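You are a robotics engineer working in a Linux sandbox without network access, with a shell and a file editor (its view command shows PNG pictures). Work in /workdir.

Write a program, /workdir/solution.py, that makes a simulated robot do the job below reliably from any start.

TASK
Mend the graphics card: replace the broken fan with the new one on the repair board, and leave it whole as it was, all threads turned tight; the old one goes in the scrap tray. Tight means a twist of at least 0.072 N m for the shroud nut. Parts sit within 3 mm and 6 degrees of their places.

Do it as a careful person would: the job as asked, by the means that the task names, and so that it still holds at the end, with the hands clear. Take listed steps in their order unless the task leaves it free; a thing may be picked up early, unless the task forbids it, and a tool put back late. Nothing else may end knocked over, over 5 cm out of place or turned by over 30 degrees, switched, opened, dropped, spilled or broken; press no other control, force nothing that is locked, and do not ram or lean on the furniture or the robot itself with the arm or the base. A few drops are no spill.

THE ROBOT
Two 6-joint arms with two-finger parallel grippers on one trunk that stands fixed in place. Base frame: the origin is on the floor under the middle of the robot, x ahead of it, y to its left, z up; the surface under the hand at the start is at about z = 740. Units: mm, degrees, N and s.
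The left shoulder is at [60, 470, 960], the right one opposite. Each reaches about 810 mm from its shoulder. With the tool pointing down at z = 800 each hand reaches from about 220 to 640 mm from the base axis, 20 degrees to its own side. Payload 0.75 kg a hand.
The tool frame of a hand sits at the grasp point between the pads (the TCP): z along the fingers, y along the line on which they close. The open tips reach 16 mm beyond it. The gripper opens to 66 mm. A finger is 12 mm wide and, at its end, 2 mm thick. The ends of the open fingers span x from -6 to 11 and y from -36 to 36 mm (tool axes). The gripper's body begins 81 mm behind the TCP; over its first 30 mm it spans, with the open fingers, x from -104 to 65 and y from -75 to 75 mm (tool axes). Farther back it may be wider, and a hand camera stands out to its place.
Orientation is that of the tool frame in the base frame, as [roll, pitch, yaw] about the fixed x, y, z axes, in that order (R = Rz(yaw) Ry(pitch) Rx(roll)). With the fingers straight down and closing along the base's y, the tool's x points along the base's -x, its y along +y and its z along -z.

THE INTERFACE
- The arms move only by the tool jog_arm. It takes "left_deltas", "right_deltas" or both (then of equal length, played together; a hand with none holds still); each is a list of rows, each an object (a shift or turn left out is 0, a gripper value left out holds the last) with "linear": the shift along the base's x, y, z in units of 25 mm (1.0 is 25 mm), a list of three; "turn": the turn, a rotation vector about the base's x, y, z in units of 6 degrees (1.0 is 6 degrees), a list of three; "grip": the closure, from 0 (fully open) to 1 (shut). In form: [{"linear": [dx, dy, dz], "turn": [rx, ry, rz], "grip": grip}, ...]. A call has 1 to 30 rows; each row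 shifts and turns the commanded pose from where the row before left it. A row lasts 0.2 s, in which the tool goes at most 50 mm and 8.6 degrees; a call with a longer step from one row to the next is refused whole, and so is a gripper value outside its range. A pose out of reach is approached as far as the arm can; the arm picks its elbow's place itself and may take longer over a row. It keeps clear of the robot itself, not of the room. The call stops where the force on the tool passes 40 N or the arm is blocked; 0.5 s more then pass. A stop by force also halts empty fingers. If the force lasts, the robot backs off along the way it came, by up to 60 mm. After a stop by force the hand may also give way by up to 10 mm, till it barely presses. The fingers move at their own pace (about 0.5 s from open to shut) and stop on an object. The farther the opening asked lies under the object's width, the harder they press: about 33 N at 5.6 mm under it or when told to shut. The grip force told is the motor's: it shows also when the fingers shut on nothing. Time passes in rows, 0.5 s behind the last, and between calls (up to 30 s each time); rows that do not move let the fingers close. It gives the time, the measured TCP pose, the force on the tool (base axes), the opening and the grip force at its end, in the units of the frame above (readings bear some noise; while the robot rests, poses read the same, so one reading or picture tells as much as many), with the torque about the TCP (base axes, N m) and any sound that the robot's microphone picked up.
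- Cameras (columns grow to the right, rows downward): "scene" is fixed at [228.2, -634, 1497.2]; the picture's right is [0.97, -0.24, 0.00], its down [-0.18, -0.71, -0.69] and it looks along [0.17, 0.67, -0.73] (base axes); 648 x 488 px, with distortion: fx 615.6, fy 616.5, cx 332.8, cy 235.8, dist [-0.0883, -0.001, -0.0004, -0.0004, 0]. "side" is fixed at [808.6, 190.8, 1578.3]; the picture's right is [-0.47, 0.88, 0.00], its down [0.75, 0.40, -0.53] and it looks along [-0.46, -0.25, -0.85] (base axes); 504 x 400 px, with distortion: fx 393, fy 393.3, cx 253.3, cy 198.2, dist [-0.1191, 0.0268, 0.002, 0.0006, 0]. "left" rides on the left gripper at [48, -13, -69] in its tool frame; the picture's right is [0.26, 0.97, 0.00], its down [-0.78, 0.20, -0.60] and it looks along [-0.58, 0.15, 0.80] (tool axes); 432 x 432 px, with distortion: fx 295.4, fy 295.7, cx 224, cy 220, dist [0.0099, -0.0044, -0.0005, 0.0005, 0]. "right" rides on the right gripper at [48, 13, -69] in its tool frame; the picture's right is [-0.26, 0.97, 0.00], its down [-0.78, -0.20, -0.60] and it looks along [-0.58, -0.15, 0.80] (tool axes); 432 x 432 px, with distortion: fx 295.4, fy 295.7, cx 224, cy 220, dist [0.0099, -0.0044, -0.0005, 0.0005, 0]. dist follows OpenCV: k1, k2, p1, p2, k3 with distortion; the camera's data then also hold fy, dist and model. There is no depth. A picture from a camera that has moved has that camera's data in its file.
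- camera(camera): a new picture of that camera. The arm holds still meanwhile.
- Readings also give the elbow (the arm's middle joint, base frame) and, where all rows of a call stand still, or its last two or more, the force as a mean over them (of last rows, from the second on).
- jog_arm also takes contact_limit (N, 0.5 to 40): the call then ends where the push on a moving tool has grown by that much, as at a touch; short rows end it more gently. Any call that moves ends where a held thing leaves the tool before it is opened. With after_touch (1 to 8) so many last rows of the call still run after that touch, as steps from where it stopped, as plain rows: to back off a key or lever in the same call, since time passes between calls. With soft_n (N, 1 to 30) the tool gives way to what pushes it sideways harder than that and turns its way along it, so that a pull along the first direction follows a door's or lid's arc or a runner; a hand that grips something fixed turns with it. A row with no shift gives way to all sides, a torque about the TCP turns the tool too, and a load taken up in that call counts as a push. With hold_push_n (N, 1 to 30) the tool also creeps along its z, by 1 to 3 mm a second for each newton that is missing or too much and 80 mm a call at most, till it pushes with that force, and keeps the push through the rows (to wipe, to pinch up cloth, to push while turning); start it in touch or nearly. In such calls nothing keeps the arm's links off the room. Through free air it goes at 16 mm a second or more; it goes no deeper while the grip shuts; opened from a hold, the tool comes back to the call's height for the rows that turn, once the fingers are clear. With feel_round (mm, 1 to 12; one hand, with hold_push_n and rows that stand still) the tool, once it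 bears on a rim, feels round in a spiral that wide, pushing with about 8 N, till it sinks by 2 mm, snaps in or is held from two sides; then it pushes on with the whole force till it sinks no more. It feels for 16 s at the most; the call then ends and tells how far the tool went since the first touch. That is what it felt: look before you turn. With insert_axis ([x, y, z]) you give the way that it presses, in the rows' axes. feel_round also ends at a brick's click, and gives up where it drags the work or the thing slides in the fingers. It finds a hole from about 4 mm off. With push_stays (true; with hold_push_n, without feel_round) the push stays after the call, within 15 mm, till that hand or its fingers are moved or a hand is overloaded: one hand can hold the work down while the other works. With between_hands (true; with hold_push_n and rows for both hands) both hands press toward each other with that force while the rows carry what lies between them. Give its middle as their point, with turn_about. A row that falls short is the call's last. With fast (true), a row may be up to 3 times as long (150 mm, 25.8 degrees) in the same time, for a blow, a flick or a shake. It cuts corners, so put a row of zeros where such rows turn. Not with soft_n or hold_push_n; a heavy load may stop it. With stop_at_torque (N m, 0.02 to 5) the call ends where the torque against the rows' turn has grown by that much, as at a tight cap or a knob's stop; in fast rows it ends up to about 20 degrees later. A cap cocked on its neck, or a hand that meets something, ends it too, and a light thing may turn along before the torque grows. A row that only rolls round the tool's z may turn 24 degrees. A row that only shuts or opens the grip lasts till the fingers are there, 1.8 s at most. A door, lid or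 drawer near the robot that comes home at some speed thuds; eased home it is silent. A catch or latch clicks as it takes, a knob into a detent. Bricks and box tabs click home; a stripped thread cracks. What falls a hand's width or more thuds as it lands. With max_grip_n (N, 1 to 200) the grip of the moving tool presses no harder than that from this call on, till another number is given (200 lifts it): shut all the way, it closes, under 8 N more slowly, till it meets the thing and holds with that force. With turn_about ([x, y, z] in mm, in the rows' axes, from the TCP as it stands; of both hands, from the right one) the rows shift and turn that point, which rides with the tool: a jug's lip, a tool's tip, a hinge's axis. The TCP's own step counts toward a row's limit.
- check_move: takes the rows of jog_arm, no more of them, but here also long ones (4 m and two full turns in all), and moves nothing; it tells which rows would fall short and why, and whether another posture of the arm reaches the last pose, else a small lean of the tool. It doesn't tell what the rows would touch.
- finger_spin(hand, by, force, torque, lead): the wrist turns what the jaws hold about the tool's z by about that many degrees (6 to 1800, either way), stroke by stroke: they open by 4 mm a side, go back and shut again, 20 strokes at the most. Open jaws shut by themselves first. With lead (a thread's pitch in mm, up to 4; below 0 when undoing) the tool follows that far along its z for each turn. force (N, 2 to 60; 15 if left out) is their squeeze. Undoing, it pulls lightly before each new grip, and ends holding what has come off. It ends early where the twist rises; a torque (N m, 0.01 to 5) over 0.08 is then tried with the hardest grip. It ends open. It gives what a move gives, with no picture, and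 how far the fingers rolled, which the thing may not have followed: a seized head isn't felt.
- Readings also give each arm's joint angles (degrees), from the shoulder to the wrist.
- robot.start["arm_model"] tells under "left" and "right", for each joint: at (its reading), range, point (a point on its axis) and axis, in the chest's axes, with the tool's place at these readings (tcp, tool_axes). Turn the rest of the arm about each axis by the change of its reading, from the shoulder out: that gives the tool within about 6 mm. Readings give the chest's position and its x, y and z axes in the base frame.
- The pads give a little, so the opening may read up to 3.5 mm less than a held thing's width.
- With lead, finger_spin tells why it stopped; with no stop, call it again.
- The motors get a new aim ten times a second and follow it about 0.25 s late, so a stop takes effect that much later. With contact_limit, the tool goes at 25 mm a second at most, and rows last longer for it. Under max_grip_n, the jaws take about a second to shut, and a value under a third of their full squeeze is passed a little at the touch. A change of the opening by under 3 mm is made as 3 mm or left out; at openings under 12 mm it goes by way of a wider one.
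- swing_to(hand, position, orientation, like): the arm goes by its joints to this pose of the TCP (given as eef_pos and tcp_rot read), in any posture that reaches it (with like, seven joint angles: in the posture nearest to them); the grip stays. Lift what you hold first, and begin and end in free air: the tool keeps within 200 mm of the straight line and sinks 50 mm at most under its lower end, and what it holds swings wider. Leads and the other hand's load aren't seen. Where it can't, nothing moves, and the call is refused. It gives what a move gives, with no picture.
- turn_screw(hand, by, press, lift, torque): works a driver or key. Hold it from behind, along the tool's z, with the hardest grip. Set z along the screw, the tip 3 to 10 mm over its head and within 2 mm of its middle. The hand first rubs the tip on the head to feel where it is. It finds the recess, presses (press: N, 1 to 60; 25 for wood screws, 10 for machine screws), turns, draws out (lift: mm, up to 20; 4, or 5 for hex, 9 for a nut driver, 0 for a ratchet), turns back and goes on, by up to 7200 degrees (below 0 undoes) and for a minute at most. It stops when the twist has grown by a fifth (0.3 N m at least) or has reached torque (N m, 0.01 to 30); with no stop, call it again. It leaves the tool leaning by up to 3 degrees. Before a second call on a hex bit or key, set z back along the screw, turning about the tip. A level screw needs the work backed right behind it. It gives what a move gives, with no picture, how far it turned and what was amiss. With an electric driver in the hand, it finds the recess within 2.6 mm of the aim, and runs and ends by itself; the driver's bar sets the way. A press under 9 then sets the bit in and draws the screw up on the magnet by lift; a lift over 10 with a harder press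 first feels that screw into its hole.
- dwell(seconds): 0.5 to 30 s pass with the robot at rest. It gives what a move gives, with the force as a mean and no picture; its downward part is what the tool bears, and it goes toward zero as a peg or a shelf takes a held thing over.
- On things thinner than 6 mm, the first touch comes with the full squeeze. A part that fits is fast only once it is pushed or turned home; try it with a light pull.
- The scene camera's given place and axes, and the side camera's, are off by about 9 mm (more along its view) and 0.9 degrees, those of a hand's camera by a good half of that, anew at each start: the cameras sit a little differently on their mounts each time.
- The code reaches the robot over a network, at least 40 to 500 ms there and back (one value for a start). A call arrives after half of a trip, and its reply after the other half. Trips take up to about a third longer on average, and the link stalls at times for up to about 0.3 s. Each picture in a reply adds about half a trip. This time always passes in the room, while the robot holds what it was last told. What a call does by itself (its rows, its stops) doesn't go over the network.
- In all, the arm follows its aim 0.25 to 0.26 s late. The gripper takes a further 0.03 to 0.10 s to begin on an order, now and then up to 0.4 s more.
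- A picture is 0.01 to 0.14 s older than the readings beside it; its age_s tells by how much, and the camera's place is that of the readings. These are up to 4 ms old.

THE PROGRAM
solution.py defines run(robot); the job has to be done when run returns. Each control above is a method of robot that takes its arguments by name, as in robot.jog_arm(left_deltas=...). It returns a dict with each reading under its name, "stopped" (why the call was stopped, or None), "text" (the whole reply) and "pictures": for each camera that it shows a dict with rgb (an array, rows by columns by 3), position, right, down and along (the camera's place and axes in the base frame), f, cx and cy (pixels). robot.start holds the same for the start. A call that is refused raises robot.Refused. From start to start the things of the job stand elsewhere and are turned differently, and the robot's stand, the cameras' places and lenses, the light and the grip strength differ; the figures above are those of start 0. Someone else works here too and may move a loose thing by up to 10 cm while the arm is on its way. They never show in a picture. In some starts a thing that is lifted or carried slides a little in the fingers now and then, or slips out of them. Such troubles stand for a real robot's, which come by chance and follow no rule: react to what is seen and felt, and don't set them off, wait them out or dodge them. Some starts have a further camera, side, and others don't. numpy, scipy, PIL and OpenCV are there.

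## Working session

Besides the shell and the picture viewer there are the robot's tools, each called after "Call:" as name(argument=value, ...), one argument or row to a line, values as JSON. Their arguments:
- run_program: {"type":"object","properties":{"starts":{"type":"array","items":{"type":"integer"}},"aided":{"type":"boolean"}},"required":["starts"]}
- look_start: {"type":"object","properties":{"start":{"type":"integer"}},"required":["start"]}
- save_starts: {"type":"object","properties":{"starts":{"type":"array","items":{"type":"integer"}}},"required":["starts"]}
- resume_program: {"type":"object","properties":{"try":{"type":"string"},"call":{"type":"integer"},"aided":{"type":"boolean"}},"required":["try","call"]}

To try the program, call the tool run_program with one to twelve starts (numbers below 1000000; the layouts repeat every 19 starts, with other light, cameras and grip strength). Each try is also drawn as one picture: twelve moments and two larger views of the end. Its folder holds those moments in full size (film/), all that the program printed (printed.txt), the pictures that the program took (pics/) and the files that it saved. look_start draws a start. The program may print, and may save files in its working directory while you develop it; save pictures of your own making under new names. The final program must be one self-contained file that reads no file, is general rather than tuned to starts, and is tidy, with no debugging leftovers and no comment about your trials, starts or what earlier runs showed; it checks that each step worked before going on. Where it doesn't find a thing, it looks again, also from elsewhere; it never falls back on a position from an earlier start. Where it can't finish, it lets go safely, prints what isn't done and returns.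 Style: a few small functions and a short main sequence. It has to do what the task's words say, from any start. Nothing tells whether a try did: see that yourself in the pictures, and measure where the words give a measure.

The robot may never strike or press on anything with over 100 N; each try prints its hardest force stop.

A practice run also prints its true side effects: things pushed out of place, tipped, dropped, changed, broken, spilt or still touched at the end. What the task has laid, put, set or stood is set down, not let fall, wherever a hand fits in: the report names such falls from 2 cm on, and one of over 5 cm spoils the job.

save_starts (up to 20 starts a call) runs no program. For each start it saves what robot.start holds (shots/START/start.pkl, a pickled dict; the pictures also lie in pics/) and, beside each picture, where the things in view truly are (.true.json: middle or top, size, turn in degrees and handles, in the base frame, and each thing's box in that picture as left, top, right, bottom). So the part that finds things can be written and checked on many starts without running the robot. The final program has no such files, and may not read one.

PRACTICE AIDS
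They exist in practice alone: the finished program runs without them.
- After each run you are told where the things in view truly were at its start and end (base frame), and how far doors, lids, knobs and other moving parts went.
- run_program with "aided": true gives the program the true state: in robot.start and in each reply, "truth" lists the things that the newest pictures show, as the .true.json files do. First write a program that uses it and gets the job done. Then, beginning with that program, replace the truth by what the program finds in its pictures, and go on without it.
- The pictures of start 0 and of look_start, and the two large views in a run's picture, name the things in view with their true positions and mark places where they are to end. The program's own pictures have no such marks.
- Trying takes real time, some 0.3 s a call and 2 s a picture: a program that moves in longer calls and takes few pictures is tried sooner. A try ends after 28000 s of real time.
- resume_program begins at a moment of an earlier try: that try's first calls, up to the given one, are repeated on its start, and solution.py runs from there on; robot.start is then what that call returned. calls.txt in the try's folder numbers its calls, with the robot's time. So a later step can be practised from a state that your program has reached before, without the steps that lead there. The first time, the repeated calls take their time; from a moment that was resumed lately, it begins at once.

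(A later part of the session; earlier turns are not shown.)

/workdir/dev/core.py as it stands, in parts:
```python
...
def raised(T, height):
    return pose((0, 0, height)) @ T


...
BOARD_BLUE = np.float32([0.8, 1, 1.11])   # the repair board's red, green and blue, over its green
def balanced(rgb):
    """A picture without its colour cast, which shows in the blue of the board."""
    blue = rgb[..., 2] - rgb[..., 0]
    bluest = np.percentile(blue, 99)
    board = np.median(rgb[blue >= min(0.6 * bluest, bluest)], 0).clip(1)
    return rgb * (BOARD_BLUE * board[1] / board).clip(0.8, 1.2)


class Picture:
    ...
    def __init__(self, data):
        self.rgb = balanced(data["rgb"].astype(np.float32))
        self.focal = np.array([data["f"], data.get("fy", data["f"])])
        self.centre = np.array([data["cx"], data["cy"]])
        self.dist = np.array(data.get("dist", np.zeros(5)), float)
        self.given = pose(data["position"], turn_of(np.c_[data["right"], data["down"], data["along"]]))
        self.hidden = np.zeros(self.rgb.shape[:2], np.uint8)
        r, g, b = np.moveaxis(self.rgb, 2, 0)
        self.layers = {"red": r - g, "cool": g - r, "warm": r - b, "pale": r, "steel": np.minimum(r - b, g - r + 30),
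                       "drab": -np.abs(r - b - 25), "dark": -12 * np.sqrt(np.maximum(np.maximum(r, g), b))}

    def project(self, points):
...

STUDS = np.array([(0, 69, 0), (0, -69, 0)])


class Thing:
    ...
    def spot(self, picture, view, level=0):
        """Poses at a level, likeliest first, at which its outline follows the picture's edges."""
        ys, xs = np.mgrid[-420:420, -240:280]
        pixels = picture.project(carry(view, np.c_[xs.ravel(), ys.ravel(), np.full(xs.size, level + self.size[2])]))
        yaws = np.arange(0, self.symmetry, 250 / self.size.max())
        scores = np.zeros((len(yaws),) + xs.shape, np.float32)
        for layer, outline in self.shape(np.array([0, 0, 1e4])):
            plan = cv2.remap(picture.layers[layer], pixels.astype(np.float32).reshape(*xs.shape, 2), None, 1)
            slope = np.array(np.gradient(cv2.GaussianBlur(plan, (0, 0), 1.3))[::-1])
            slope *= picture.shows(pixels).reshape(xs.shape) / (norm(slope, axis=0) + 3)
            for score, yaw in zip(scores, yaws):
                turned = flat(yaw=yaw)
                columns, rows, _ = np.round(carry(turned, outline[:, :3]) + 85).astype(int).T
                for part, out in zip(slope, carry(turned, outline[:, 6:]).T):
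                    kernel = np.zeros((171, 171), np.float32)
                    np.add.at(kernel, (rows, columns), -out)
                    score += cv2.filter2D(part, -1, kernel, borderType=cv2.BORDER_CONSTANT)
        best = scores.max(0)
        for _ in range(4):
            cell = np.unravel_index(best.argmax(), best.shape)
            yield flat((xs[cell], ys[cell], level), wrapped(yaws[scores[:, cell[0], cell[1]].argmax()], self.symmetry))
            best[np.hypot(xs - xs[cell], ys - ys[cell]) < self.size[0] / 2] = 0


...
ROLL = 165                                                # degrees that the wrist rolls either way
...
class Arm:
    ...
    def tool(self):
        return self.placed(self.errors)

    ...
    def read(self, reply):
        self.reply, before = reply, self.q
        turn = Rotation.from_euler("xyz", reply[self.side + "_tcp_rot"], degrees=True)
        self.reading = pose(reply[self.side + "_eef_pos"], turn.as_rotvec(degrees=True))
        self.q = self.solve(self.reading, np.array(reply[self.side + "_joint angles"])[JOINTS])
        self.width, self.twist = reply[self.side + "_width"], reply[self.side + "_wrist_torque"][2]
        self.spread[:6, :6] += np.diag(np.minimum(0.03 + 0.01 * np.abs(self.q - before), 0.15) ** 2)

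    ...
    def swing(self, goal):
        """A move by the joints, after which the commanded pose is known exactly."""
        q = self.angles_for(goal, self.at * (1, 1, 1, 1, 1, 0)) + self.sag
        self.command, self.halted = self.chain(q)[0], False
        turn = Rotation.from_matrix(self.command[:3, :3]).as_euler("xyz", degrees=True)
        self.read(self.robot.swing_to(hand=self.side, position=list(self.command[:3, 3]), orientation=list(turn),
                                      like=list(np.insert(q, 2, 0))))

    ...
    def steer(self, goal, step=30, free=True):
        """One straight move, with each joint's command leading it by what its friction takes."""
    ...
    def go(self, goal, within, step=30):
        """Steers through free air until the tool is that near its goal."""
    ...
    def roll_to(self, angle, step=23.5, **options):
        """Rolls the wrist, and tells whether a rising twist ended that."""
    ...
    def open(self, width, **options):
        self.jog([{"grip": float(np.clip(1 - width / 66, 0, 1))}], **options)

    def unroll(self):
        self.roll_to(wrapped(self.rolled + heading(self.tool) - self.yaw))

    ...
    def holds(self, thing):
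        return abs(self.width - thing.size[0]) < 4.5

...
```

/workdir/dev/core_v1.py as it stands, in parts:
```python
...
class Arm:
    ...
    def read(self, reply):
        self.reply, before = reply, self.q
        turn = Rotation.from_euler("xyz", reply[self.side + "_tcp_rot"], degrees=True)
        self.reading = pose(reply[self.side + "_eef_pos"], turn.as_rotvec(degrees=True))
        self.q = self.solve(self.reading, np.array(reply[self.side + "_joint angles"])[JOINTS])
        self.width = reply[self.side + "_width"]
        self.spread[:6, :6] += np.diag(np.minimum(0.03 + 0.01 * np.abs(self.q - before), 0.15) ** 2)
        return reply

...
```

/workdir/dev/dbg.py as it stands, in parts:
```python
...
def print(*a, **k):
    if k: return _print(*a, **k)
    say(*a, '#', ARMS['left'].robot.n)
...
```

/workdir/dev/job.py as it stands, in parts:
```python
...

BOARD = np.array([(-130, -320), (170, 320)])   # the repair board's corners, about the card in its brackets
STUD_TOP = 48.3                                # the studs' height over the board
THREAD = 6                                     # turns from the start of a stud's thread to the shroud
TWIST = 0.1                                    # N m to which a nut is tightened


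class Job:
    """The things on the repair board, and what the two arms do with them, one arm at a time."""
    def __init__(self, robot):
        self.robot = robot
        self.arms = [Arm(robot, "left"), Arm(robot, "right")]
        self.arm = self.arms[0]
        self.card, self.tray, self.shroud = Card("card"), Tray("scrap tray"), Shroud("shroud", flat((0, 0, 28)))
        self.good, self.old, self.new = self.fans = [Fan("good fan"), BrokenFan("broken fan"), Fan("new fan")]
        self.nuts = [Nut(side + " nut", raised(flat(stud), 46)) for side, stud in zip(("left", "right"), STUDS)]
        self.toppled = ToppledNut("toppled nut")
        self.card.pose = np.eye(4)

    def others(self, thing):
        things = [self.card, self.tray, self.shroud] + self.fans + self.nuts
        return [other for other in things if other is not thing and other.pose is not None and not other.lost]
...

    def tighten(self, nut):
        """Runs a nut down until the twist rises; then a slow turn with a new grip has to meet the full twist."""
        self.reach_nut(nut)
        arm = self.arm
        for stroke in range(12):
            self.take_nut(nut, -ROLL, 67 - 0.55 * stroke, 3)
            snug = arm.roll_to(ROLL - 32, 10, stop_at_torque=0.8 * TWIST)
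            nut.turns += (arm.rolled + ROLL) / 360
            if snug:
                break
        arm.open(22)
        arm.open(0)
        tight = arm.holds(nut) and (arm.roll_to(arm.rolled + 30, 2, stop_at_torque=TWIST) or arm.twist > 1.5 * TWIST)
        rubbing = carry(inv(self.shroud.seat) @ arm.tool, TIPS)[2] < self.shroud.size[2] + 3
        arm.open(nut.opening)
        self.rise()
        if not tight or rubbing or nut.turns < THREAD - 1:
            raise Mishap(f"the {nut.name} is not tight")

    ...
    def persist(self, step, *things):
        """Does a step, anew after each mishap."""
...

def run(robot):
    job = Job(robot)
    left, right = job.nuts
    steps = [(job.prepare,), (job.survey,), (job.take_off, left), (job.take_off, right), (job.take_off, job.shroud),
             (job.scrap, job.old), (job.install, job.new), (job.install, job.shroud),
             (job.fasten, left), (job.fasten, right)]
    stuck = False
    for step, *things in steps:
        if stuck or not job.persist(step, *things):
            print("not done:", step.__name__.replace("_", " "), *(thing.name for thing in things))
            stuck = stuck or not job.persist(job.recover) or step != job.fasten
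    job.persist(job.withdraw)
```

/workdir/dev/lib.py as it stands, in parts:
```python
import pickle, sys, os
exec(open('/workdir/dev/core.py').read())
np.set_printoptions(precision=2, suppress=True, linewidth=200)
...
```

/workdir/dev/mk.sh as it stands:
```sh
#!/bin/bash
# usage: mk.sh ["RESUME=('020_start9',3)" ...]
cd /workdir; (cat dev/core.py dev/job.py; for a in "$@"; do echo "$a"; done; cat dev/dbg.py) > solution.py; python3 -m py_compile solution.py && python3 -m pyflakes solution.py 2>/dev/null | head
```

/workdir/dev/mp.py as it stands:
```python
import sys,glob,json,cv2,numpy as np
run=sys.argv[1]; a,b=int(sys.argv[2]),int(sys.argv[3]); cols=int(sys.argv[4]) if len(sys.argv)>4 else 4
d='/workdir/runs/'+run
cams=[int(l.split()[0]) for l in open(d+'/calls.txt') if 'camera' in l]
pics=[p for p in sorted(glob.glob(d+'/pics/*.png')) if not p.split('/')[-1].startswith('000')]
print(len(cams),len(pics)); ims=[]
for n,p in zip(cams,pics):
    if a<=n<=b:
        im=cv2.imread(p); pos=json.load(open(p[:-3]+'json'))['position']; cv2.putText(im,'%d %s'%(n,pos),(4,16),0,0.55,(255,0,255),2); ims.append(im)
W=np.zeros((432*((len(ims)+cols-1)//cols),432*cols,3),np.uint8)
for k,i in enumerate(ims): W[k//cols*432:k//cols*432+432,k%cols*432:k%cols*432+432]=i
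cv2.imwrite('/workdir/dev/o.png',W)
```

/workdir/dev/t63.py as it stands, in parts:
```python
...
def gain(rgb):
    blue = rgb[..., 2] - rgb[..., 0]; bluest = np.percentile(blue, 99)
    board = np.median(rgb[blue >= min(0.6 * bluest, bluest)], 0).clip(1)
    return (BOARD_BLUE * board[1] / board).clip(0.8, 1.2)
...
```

```bash
cd /workdir && awk '/DROPPED shroud/,/# 450/' runs/047_start261/log.txt | grep -vE "locate" | cut -c1-190 | tail -32; awk '/STEP 9/,/# 662/' runs/047_start261/log.txt | grep -E "pressed" | cut -c1-190
```

```text
  refit toppled nut # 705 0.72 by [ 0.85 -1.52  1.06  0.55  0.01 -2.15] at [ -16.3  -110.22    4.57] [(393, 91, 799, 174, 0), (377, -90, 756, -131, 90)]
  HELD [ -21.35 -106.01   24.55] (1, 5) [ 0.16  6.47 -9.26] [ 0.88  5.91 -8.67] [ 1.26  5.97 -8.58] [ 1.37  5.84 -8.16]
the left arm was held up # 709
  refit toppled nut # 716 0.94 by [-2.23  0.03  0.62 -0.1  -0.18 -4.04] at [ -13.78 -112.14    0.62] [(393, 92, 799, 174, 0), (377, -90, 756, -131, 90)]
  refit toppled nut # 716 0.59 by [-2.44 -0.15  1.76  0.27  0.08  0.63] at [ 32.17 -90.56   1.76] [(393, 92, 799, 174, 0), (377, -90, 756, -131, 90)]
  refit toppled nut # 716 0.67 by [ 2.21 -0.5   1.44 -0.21  0.03 -0.77] at [-29.89 -90.74   1.44] [(393, 92, 799, 174, 0), (377, -90, 756, -131, 90)]
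  refit toppled nut # 716 0.52 by [-1.77 -0.86  0.36 -0.17 -0.17  1.24] at [-34.06  86.29   0.36] [(393, 92, 799, 174, 0), (377, -90, 756, -131, 90)]
  refit toppled nut # 718 0.99 by [-1.21 -0.68  1.11  0.27 -0.16 -1.12] at [ -13.6  -110.76    1.73] [(393, 92, 799, 174, 0), (377, -90, 756, -131, 90)]
  spot toppled nut [-40. 130.]
  choose toppled nut 16 ('left', 180, 5, 16, 'cramped', np.int64(3))
  choose toppled nut 32 ('left', 180, 5, 16, 'cramped', np.int64(3))
  refit toppled nut # 724 0.56 by [ 0.57 -0.16  0.71  0.06  0.02 -1.19] at [ -14.07 -111.11    2.44] [(393, 92, 799, 174, 0), (377, -90, 756, -131, 90)]
  refit toppled nut # 729 0.53 by [ 0.7  -1.3   1.01  0.21  0.04 -2.66] at [ -15.52 -110.83    3.44] [(393, 92, 799, 174, 0), (377, -90, 756, -131, 90)]
  HELD [ -20.26 -106.52   23.48] (1, 5) [  0.29   5.27 -10.42] [ 1.01  6.53 -8.14] [ 1.45  6.64 -7.8 ] [ 1.25  6.8  -7.77]
the left arm was held up # 733
  refit right nut # 740 0.47 by [ 0.5  -0.4  -0.18 -0.7  -0.78  0.  ] at [ -28.5  -114.4    45.82] [(393, 92, 799, 174, 0), (377, -90, 756, -131, 90)]
  refit toppled nut # 740 0.97 by [-1.45 -0.02  0.55 -0.12 -0.09 -3.94] at [ -14.24 -111.77    0.55] [(393, 92, 799, 174, 0), (377, -90, 756, -131, 90)]
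  refit toppled nut # 740 0.69 by [-2.75  0.54  1.88  0.26 -0.06  0.01] at [ 31.9  -90.34   1.88] [(393, 92, 799, 174, 0), (377, -90, 756, -131, 90)]
  refit toppled nut # 740 0.48 by [-1.84 -0.02  1.08  0.22 -0.16 -1.09] at [-30.18 -89.17   1.08] [(393, 92, 799, 174, 0), (377, -90, 756, -131, 90)]
  refit toppled nut # 740 0.51 by [ 0.02 -0.05 -0.18 -0.01  0.08  0.39] at [-35.01  86.06  -0.18] [(393, 92, 799, 174, 0), (377, -90, 756, -131, 90)]
  refit toppled nut # 740 0.46 by [-0.14 -0.29 -0.21  0.09 -0.01  0.22] at [ -29.14 -108.29   45.79] [(393, 92, 799, 174, 0), (377, -90, 756, -131, 90)]
  refit toppled nut # 742 0.91 by [-1.21 -0.3   1.37  0.08 -0.06 -1.89] at [ -13.76 -110.62    1.92] [(393, 92, 799, 174, 0), (377, -90, 756, -131, 90)]
  spot toppled nut [-40. 130.]
  choose toppled nut 16 ('left', 180, 5, 16, 'cramped', np.int64(3))
  choose toppled nut 32 ('left', 180, 5, 16, 'cramped', np.int64(3))
  refit toppled nut # 748 0.53 by [ 0.78  0.02  0.73  0.04  0.02 -0.94] at [ -14.23 -111.24    2.65] [(393, 92, 799, 174, 0), (377, -90, 756, -131, 90)]
  refit toppled nut # 751 0.47 by [ 0.72 -1.18  0.38  0.05  0.02 -0.22] at [ -15.6  -111.05    3.03] [(393, 92, 799, 174, 0), (377, -90, 756, -131, 90)]
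the toppled nut is not where it was # 751
not done: fasten right nut # 751
STEP 10 recover # 751 t 1120.0 cpu 176
STEP 11 withdraw # 754 t 1124.5 cpu 176
real 1413 cpu 175.7
pressed right # 603 load [  4.25 -68.36  48.17   0.25  -0.2   -0.05] roll -39.6 w 14.4 z 817.9 F [-3.7, -4.7, 6.8] 0.01 [(393, 91, 799, 174, 0), (395, -48, 807, -106, 0)]
pressed right # 610 load [  0.92 -68.02  48.23   0.3   -0.22   0.03] roll -39.5 w 14.4 z 818.0 F [3.0, 3.0, 11.1] -0.03 [(393, 91, 799, 174, 0), (391, -48, 807, -106, 1)]
pressed right # 613 load [ -1.22 -70.03  48.56  -0.01   0.07   0.01] roll -39.5 w 14.4 z 818.2 F [9.6, 11.9, -1.6] 0.03 [(393, 91, 799, 174, 0), (389, -50, 807, -106, 0)]
pressed right # 614 load [ -0.44 -69.15  48.05   0.2   -0.13   0.01] roll -39.5 w 14.4 z 817.7 F [-7.3, -9.5, 4.9] 0.01 [(393, 91, 799, 174, 0), (390, -49, 807, -106, 0)]
pressed right # 617 load [ -1.95 -71.32  49.24  -0.01  -0.14  -0.02] roll -39.6 w 14.4 z 818.7 F [9.2, 10.7, -3.5] 0.01 [(393, 91, 799, 174, 0), (388, -51, 807, -106, 0)]
pressed right # 618 load [  0.52 -67.85  48.59   0.7   -0.52   0.09] roll -39.8 w 14.4 z 818.1 F [-6.8, -9.2, 3.3] 0.03 [(393, 91, 799, 174, 0), (391, -48, 807, -106, 1)]
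pressed right # 621 load [ -0.36 -69.36  49.85  -0.03  -0.13  -0.03] roll -39.7 w 14.4 z 819.7 F [-4.7, -6.2, 0.5] 0.01 [(393, 91, 799, 174, 0), (390, -49, 809, -106, 0)]
pressed right # 622 load [  0.02 -69.23  47.72   0.28  -0.31  -0.02] roll -39.8 w 14.4 z 817.6 F [3.6, 4.6, 11.9] -0.01 [(393, 91, 799, 174, 0), (390, -49, 806, -106, 0)]
pressed right # 625 load [ -1.84 -70.36  49.22   0.25  -0.19   0.09] roll -40.0 w 14.4 z 819.1 F [6.1, 9.8, -4.9] 0.01 [(393, 91, 799, 174, 0), (389, -51, 808, -106, 1)]
pressed right # 626 load [  0.16 -69.27  48.02   0.47  -0.69  -0.  ] roll -39.8 w 14.4 z 817.9 F [-6.3, -8.4, 4.4] 0.0 [(393, 91, 799, 174, 0), (390, -49, 807, -106, 1)]
pressed right # 629 load [ -0.32 -71.04  48.19   0.23   0.01   0.08] roll -40.4 w 14.4 z 818.2 F [-5.4, -7.4, -0.6] 0.0 [(393, 91, 799, 174, 0), (390, -51, 807, -106, 1)]
pressed right # 630 load [  0.13 -70.92  47.71   0.25  -0.39  -0.01] roll -40.1 w 14.4 z 817.7 F [3.9, 4.7, 10.9] -0.02 [(393, 91, 799, 174, 0), (390, -51, 806, -106, 1)]
pressed right # 633 load [ -1.37 -68.39  50.45   0.28  -0.38  -0.05] roll -39.8 w 14.4 z 820.3 F [-3.1, -4.9, 1.2] 0.02 [(393, 91, 799, 174, 0), (389, -49, 809, -106, 1)]
pressed right # 634 load [  1.14 -65.85  49.21   0.89  -0.86   0.06] roll -40.0 w 14.4 z 819.1 F [-0.3, 1.2, 3.2] 0.02 [(393, 91, 799, 174, 0), (391, -46, 808, -106, 1)]
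pressed right # 637 load [ -3.74 -74.05  49.53   0.15   0.14   0.18] roll -40.5 w 14.4 z 819.8 F [4.8, 5.6, -4.6] 0.01 [(393, 91, 799, 174, 0), (387, -54, 809, -106, 1)]
pressed right # 638 load [ -1.69 -71.77  47.51   0.57  -0.45   0.18] roll -40.4 w 14.4 z 817.8 F [-5.3, -8.2, 2.5] 0.02 [(393, 91, 799, 174, 0), (389, -52, 807, -106, 1)]
pressed right # 641 load [  0.64 -70.18  51.22   0.12  -0.36   0.02] roll -40.1 w 14.4 z 821.2 F [-6.4, -9.2, 0.6] -0.02 [(393, 91, 799, 174, 0), (391, -51, 810, -106, 1)]
pressed right # 642 load [  1.87 -68.53  47.81   0.43  -0.65   0.03] roll -40.0 w 14.4 z 817.8 F [-2.7, -4.3, 5.9] 0.03 [(393, 91, 799, 174, 0), (392, -49, 807, -106, 1)]
pressed right # 645 load [ -3.21 -70.04  49.59   0.29   0.     0.03] roll -40.1 w 14.4 z 819.7 F [8.7, 10.4, -3.9] 0.03 [(393, 91, 799, 174, 0), (387, -50, 809, -106, 1)]
pressed right # 646 load [ -2.43 -70.3   47.53   0.1   -0.2   -0.07] roll -39.8 w 14.4 z 817.6 F [-3.1, -4.7, 5.6] -0.04 [(393, 91, 799, 174, 0), (388, -51, 807, -106, 1)]
pressed right # 649 load [ -0.13 -71.89  49.49  -0.01  -0.11  -0.01] roll -40.2 w 14.4 z 819.6 F [-6.7, -8.2, -0.2] 0.0 [(393, 91, 799, 174, 0), (390, -52, 809, -106, 0)]
pressed right # 650 load [  0.29 -71.39  47.48   0.2   -0.4   -0.  ] roll -40.1 w 14.4 z 817.6 F [0.0, 0.3, 9.1] 0.02 [(393, 91, 799, 174, 0), (390, -52, 807, -106, 1)]
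pressed right # 653 load [ -1.44 -67.81  51.     0.12  -0.32   0.03] roll -39.8 w 14.4 z 821.1 F [-8.1, -9.2, 0.3] 0.04 [(393, 91, 799, 174, 0), (388, -48, 810, -106, 1)]
pressed right # 654 load [  0.67 -67.13  47.68   0.32  -0.31   0.14] roll -40.1 w 14.4 z 817.8 F [-5.4, -6.7, 2.5] 0.01 [(393, 91, 799, 174, 0), (391, -48, 807, -106, 1)]
pressed right # 657 load [  1.76 -66.62  55.02   0.56  -0.42   0.22] roll -40.2 w 14.4 z 825.4 F [6.8, 7.8, -3.7] 0.03 [(393, 91, 799, 174, 0), (392, -47, 814, -106, 1)]
pressed right # 659 load [ -0.15 -67.53  53.95   0.08  -0.32   0.22] roll -40.2 w 14.4 z 824.4 F [5.9, 6.9, -2.1] -0.01 [(393, 91, 799, 174, 0), (390, -48, 813, -106, 1)]
pressed right # 661 load [  0.26 -67.59  58.83  -0.12  -0.36  -0.09] roll -39.8 w 14.4 z 829.3 F [0.6, 1.4, -5.2] -0.03 [(393, 91, 799, 174, 0), (390, -48, 818, -106, 1)]
```

```bash
cd /workdir && awk '/DROPPED shroud/,/STEP 8/' runs/047_start261/log.txt | cut -c1-170 | tail -42; python3 dev/mp.py 047_start261 596 613 4
```

```text
  locate left # 375 True 128 0.75 1 jump [-0.34 -0.16 -0.97  0.04  0.03  0.01]
  refit shroud # 375 1.00 by [-0.77 -0.13 -2.03 -0.09  0.03 -0.11] at [72.68 54.44  1.01] [(465, 75, 754, -90, 0)]
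  locate left # 377 True 67 0.87 1 jump [ 0.08  0.94 -0.51  0.03  0.09  0.09]
  refit shroud # 377 1.00 by [-0.16  0.02 -0.76 -0.02  0.    0.  ] at [72.51 54.46  0.25] [(465, 75, 754, -90, 0)]
  locate left # 385 False 30 0.83 1 jump [0. 0. 0. 0. 0. 0.]
  refit shroud # 385 1.00 by [-0.34 -0.46 -0.45 -0.05 -0.11  0.02] at [72.17 54.   -0.2 ] [(465, 75, 754, -90, 0)]
  held  shroud # 388 0.98 by [ 0.1   0.13  0.48  0.01  0.13 -0.1 ] [(466, 75, 755, -90, 0)]
  tips shroud 5.5 sank [-0.08 -0.77  1.59]
  held  shroud # 392 0.99 by [-0.13  0.25  0.25  0.09  0.09 -0.  ] [(466, 72, 805, -90, 0)]
  locate left # 392 True 62 0.87 1 jump [ 0.17 -0.24  0.25 -0.05 -0.03 -0.07]
  held  shroud # 397 0.99 by [ 0.05 -0.12 -0.09  0.03  0.03  0.05] [(392, 21, 818, -90, 0)]
  locate left # 397 False 87 0.48 7 jump [0. 0. 0. 0. 0. 0.]
  held  shroud # 399 1.00 by [ 0.   -0.04  0.    0.   -0.05 -0.01] [(392, 21, 796, -90, 1)]
  locate left # 399 True 98 0.68 1 jump [ 0.09  0.01 -0.39  0.4   0.19 -0.51]
pressed left # 406 load [ 0.63 -0.18 28.81 -0.15 -0.01 -0.15] roll 35.2 w 57.4 z 800.8 F [-5.3, 7.9, 14.4] -0.08 [(393, 21, 782, -90, 0)]
  held  shroud # 408 0.99 by [-0.01  0.06  0.17  0.22 -0.04 -0.02] [(393, 21, 782, -90, 0)]
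  locate left # 408 True 66 0.80 1 jump [0.15 0.55 0.47 0.09 0.13 0.05]
  locate left # 412 True 133 1.00 1 jump [-0.64 -0.6  -0.44 -0.07  0.05 -0.03]
  refit shroud # 412 1.00 by [-0.05  0.08  0.1   0.07  0.41 -0.04] at [ 0.67  0.55 29.55] [(393, 21, 783, -90, 0)]
the shroud is not seated # 414
  choose shroud 16 ('left', 0, -10, 0, 'cramped', np.int64(0))
  choose shroud 32 ('left', 0, -10, 0, 'cramped', np.int64(0))
  locate left # 420 False 117 0.38 7 jump [0. 0. 0. 0. 0. 0.]
  refit shroud # 420 1.00 by [0.11 0.52 0.06 0.05 0.03 0.08] at [ 0.78  1.07 29.61] [(393, 21, 783, -90, 0)]
  locate left # 423 False 92 0.29 7 jump [0. 0. 0. 0. 0. 0.]
  refit shroud # 423 1.00 by [ 0.17 -0.81  0.06 -0.04  0.02 -0.03] at [ 0.95  0.26 29.67] [(393, 21, 783, -90, 0)]
  locate left # 427 False 84 0.27 7 jump [0. 0. 0. 0. 0. 0.]
  refit shroud # 427 0.98 by [-0.56 -0.78  0.09 -0.01  0.03 -0.08] at [ 0.38 -0.52 29.75] [(393, 21, 783, -90, 0)]
  held  shroud # 430 0.99 by [ 0.06  0.39 -0.01 -0.05 -0.09 -0.16] [(394, 21, 783, -90, 0)]
  tips shroud 2.3 sank [ 0.96 -0.23  0.45]
  held  shroud # 433 1.00 by [-0.01 -0.03 -0.01 -0.03 -0.04  0.02] [(394, 19, 822, -90, 1)]
  locate left # 433 True 88 0.59 7 jump [-0.47  0.18  0.18 -0.08  0.02  0.07]
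  held  shroud # 435 1.00 by [-0.    0.05  0.   -0.    0.11  0.  ] [(391, 22, 820, -90, 0)]
  locate left # 435 True 127 0.69 1 jump [ 0.27 -0.1  -0.33 -0.11 -0.04 -0.01]
  held  shroud # 438 1.00 by [-0.   -0.03  0.03  0.04  0.02  0.01] [(394, 20, 796, -90, 1)]
  locate left # 438 True 104 0.76 1 jump [ 0.04  0.57 -0.11 -0.   -0.03  0.03]
pressed left # 440 load [ 0.68  0.17 28.67 -0.12 -0.22  0.17] roll 33.6 w 57.4 z 797.8 F [-4.9, 7.2, 11.3] -0.05 [(393, 21, 782, -90, 1)]
  held  shroud # 442 0.99 by [-0.02  0.11  0.27  0.18 -0.08 -0.02] [(393, 21, 782, -90, 1)]
  locate left # 442 True 63 0.84 1 jump [ 0.29  0.17 -0.16 -0.13 -0.19  0.03]
  locate left # 446 True 127 1.00 1 jump [-0.23 -0.76  0.14 -0.08 -0.04 -0.09]
  refit shroud # 446 1.00 by [-0.07  0.1   0.12  0.08  0.69 -0.01] at [ 0.91  0.37 28.91] [(393, 21, 783, -90, 0)]
STEP 8 fasten left nut # 448 t 663.1 cpu 119
146 146
```

View /workdir/dev/o.png

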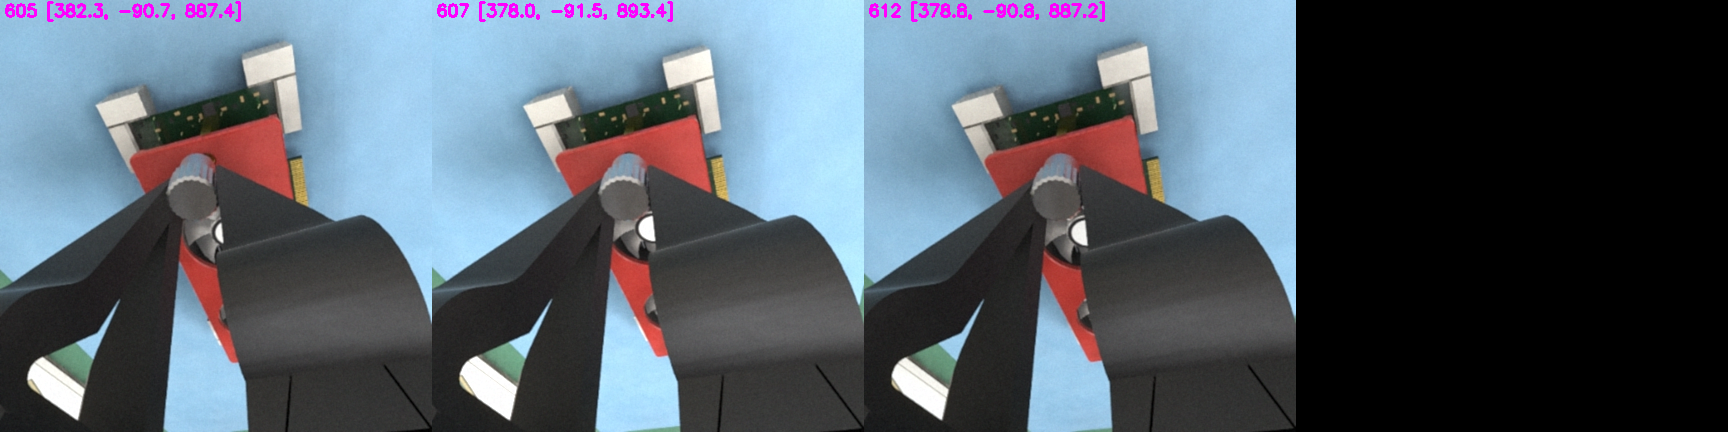

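```bash
cd /workdir && python3 - <<'E'
def sub(s,old,new):
    assert s.count(old)==1,old; return s.replace(old,new)
s=open('dev/core.py').read()
s=sub(s,'''    """A picture without its colour cast, which shows in the blue of the board."""''','''    """A picture without its colour cast, which shows in the blue of the board; glare stays white."""''')
s=sub(s,'''    return rgb * (BOARD_BLUE * board[1] / board).clip(0.8, 1.2)
''','''    gain = (BOARD_BLUE * board[1] / board).clip(0.8, 1.2)
    return np.minimum(rgb * gain, 255 * gain.min())
''')
s=sub(s,'''        self.layers = {"red": r - g, "cool": g - r, "warm": r - b, "pale": r, "steel": np.minimum(r - b, g - r + 30),
                       "drab": -np.abs(r - b - 25), "dark": -12 * np.sqrt(np.maximum(np.maximum(r, g), b))}
''','''        self.layers = {"red": r - g, "cool": g - r, "warm": r - b, "pale": r, "drab": -np.abs(r - b - 25),
                       "steel": np.minimum(1.2 * r - b - 15, g - r + 30), "dark": -12 * np.sqrt(self.rgb.max(2))}
''')
s=sub(s,'''        best = scores.max(0)
''','''        best = scores.max(0) * (xs < BOARD[1, 0] + 35)
''')
s=sub(s,'''STUDS = np.array([(0, 69, 0), (0, -69, 0)])
''','''BOARD = np.array([(-130, -320), (170, 320)])   # the repair board's corners, about the card in its brackets
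STUDS = np.array([(0, 69, 0), (0, -69, 0)])
''')
s=sub(s,'''        self.width, self.twist = reply[self.side + "_width"], reply[self.side + "_wrist_torque"][2]
''','''        self.width = reply[self.side + "_width"]
''')
open('dev/core.py','w').write(s)
s=open('dev/job.py').read()
s=sub(s,'''BOARD = np.array([(-130, -320), (170, 320)])   # the repair board's corners, about the card in its brackets
STUD_TOP = 48.3                                # the studs' height over the board
THREAD = 6                                     # turns from the start of a stud's thread to the shroud
TWIST = 0.1                                    # N m to which a nut is tightened
''','''STUD_TOP = 48.3   # the studs' height over the board
THREAD = 6        # turns from the start of a stud's thread to the shroud
TWIST = 0.1       # N m to which a nut is tightened, if the fingers' grip allows
ENOUGH = 0.08     # N m that it has to meet in any case
''')
s=sub(s,'''        arm = self.arm
        arm.go(raised(arm.tool, max(95 - arm.tool[2, 3], 0)), 5, 10)
        if arm.halted:
            arm.swing(raised(arm.tool, 10))
        arm.unroll()
''','''        arm = self.arm
        clear = raised(arm.tool, max(95 - arm.tool[2, 3], 0))
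        if arm.halted:
            arm.steer(clear, 10, free=False)
            arm.swing(raised(clear, 10))
        else:
            arm.go(clear, 5, 10)
        arm.unroll()
''')
s=sub(s,'''    def tighten(self, nut):
        """Runs a nut down until the twist rises; then a slow turn with a new grip has to meet the full twist."""
''','''    def resists(self, nut, twist):
        """Whether a slow turn with a new grip meets this twist."""
        arm = self.arm
        arm.open(22)
        if arm.rolled > ROLL - 30:
            arm.roll_to(ROLL - 60)
        arm.open(0)
        return arm.holds(nut) and arm.roll_to(arm.rolled + 30, 2, stop_at_torque=twist)

    def tighten(self, nut):
        """Runs a nut down until the twist rises, and makes sure that it is the nut that resists."""
''')
s=sub(s,'stop_at_torque=0.8 * TWIST','stop_at_torque=ENOUGH')
s=sub(s,'''        arm.open(22)
        arm.open(0)
        tight = arm.holds(nut) and (arm.roll_to(arm.rolled + 30, 2, stop_at_torque=TWIST) or arm.twist > 1.5 * TWIST)
''','''        tight = self.resists(nut, TWIST) or self.resists(nut, ENOUGH)
''')
a=s.index('def run(robot)')
s=s[:a]+'''def run(robot):
    job = Job(robot)
    left, right = job.nuts
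    in_order = [(job.prepare,), (job.survey,), (job.take_off, left), (job.take_off, right), (job.take_off, job.shroud),
                (job.scrap, job.old), (job.install, job.new), (job.install, job.shroud)]
    each_alone = [(job.install, left), (job.install, right), (job.fasten, right), (job.fasten, left)]
    stuck = False
    for step, *things in in_order + each_alone:
        if stuck or not job.persist(step, *things):
            print("not done:", step.__name__.replace("_", " "), *(thing.name for thing in things))
            stuck = stuck or not job.persist(job.recover) or (step, *things) in in_order
    job.persist(job.withdraw)
'''
open('dev/job.py','w').write(s)
E
grep -n "STEP" runs/047_start267/log.txt
```

```text
1:STEP 0 prepare # 0 t 0 cpu 1
2:STEP 1 survey # 10 t 9.7 cpu 2
22:STEP 2 take_off left nut # 52 t 94.6 cpu 50
54:STEP 3 take_off right nut # 146 t 233.2 cpu 53
86:STEP 4 take_off shroud # 237 t 371.1 cpu 56
121:STEP 5 scrap broken fan # 291 t 450.5 cpu 81
146:STEP 6 install new fan # 320 t 485.1 cpu 85
194:STEP 7 install shroud # 396 t 599.6 cpu 121
216:STEP 8 fasten left nut # 434 t 648.1 cpu 126
256:STEP 9 fasten right nut # 555 t 850.0 cpu 132
319:STEP 10 withdraw # 771 t 1181.6 cpu 137
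```

```bash
cd /workdir && dev/mk.sh "RESUME=('047_start267',9)" "STOP=11"
```

```text
(no output)
```

Call:
resume_program(
  try="047_start267",
  call=555,
  aided=true,
)

```text
start 267: the program ran to its end; ended at 1064 s after 124 calls; force stops 0; side effects: none; picture: runs/048_start267/film.png
truly, at the start (base frame, mm): fan shroud middle [393.0, -28.0, 783.0], turned -90.0 degrees; fan middle [314.0, 160.0, 754.0], turned 169.0 degrees; fan middle [393.0, -59.0, 780.0], turned -90.0 degrees; shroud nut middle [393.0, 41.0, 799.0], turned -90.0 degrees; shroud nut middle [393.0, -97.0, 799.0], turned -90.0 degrees; broken fan middle [393.0, 3.0, 780.0], turned -90.0 degrees; scrap tray top [453.0, -263.0, 752.0], turned -90.0 degrees; graphics card middle [389.0, -27.0, 777.0], turned -90.0 degrees; scrap tray middle [453.0, -263.0, 760.0], turned -90.0 degrees; repair board middle [413.0, -28.0, 752.0], turned -90.0 degrees; graphics card leaflet middle [756.0, 48.0, 873.0], turned -90.0 degrees
truly, at the end (base frame, mm): fan shroud middle [394.0, -28.0, 783.0], turned -90.0 degrees; fan middle [393.0, 2.0, 780.0], turned 180.0 degrees; fan middle [393.0, -59.0, 780.0], turned -90.0 degrees; shroud nut middle [393.0, 41.0, 799.0], turned 176.0 degrees; shroud nut middle [393.0, -97.0, 799.0], turned -116.0 degrees; broken fan middle [453.0, -263.0, 758.0], turned -90.0 degrees; scrap tray top [453.0, -263.0, 752.0], turned -90.0 degrees; graphics card middle [389.0, -27.0, 777.0], turned -90.0 degrees; repair board middle [413.0, -28.0, 752.0], turned -90.0 degrees; scrap tray middle [453.0, -263.0, 760.0], turned -90.0 degrees; graphics card leaflet middle [756.0, 48.0, 873.0], turned -90.0 degrees
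```

```bash
cd /workdir && grep -E "STEP|pressed|rolled|stopped|held " runs/048_start267/log.txt | cut -c1-190; dev/mk.sh
```

```text
STEP 9 install right nut # 555 t 0 cpu 1
  held  right nut # 570 0.57 by [ 0.4  -0.05  0.32  0.72  0.13  0.  ] [(394, 41, 799, 176, 0), (394, -153, 758, -107, 0)]
  held  right nut # 573 0.59 by [-0.29  0.3   0.41  1.   -0.07 -0.  ] [(394, 41, 799, 176, 0), (392, -154, 791, -106, 1)]
  held  right nut # 578 0.72 by [ 0.24 -0.74  0.51 -0.86 -0.37  0.01] [(394, 41, 799, 176, 0), (394, -98, 822, -106, 2)]
  held  right nut # 582 0.56 by [ 0.05 -0.03  0.03 -0.03 -0.18  0.  ] [(394, 41, 799, 176, 0), (398, -97, 814, -106, 1)]
pressed right # 584 load [  4.77 -68.74  47.27   0.19  -0.23   0.24] roll -37.6 w 14.3 z 819.2 F [0.2, 1.2, 7.6] 0.05 [(394, 41, 799, 176, 0), (398, -98, 807, -106, 1)]
  held  right nut # 586 0.54 by [-0.11  0.08 -0.1  -0.24  0.19 -0.  ] [(394, 41, 799, 176, 0), (399, -97, 806, -106, 1)]
  held  right nut # 588 0.60 by [-0.11 -0.11  0.13 -0.27  0.24 -0.  ] [(394, 41, 799, 176, 0), (394, -98, 811, -105, 1)]
pressed right # 594 load [ -0.62 -68.71  44.23  -0.07   0.01   0.23] roll -37.3 w 14.3 z 816.2 F [-0.7, -1.0, 5.5] 0.02 [(394, 41, 799, 176, 0), (393, -97, 803, -105, 0)]
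  held  right nut # 596 0.66 by [ 0.02  0.08 -0.04  0.34  0.    0.  ] [(394, 41, 799, 176, 0), (393, -97, 803, -105, 0)]
STEP 10 fasten right nut # 602 t 902.0 cpu 4
rolled right # 616 tool [ -1.24 -68.92  66.81] roll 132.4 w 14.6 z 816.3 F [1.9, 1.8, 0.8] 0.03 [(393, 41, 799, 176, 0), (393, -97, 803, -37, 0)]
rolled right # 624 tool [ -1.5  -68.04  66.46] roll 132.4 w 14.3 z 816.0 F [-2.1, -2.3, 1.8] -0.03 [(393, 41, 799, 176, 0), (393, -97, 802, 26, 0)]
rolled right # 631 tool [ -1.7  -67.03  65.57] roll 132.5 w 14.3 z 815.1 F [-1.4, -0.1, -0.2] 0.03 [(393, 41, 799, 176, 0), (393, -97, 802, 88, 0)]
rolled right # 638 tool [ -1.85 -67.82  65.63] roll 132.6 w 14.6 z 815.2 F [-3.5, -2.3, -0.2] -0.02 [(393, 41, 799, 176, 0), (393, -97, 801, 148, 0)]
rolled right # 645 tool [ -1.69 -67.8   64.51] roll 132.6 w 14.6 z 814.1 F [-1.2, -2.5, 0.8] -0.01 [(393, 41, 799, 176, 0), (393, -97, 801, -152, 0)]
rolled right # 654 tool [ -1.3  -68.89  62.33] roll 132.7 w 14.6 z 811.9 F [0.2, -0.2, 1.5] 0.03 [(393, 41, 799, 176, 0), (393, -97, 800, -92, 0)]
rolled right # 661 tool [ -1.47 -67.72  63.35] roll 132.8 w 14.6 z 812.9 F [-0.7, -1.3, 2.0] -0.01 [(393, 41, 799, 176, 0), (393, -97, 799, -32, 0)]
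  # 669 jog_arm {'stop_at_torque': 0.08} ['stopped in row 9 (right hand): the torque grew by the amount asked; the commanded pose is now the measured one']
rolled right # 669 tool [ -1.22 -68.34  62.07] roll -89.8 w 14.6 z 811.7 F [1.6, 1.7, 0.9] -0.06 [(393, 41, 799, 176, 0), (393, -97, 799, -111, 0)]
rolled right # 672 tool [ -1.97 -67.76  62.32] roll -61.0 w 14.6 z 812.0 F [-3.7, -3.5, -0.2] 0.03 [(393, 41, 799, 176, 0), (393, -97, 799, -116, 0)]
  # 675 jog_arm {'stop_at_torque': 0.08} ['stopped in row 6 (right hand): the torque grew by the amount asked; the commanded pose is now the measured one']
rolled right # 675 tool [ -1.7  -67.97  62.6 ] roll -52.9 w 14.6 z 812.3 F [1.0, 1.8, -0.2] 0.03 [(393, 41, 799, 176, 0), (393, -97, 800, -116, 0)]
pressed right # 677 tool [ -2.39 -69.57  92.27] roll -52.4 w 27.6 z 842.0 F [0.3, 0.2, -5.5] -0.04 []
```

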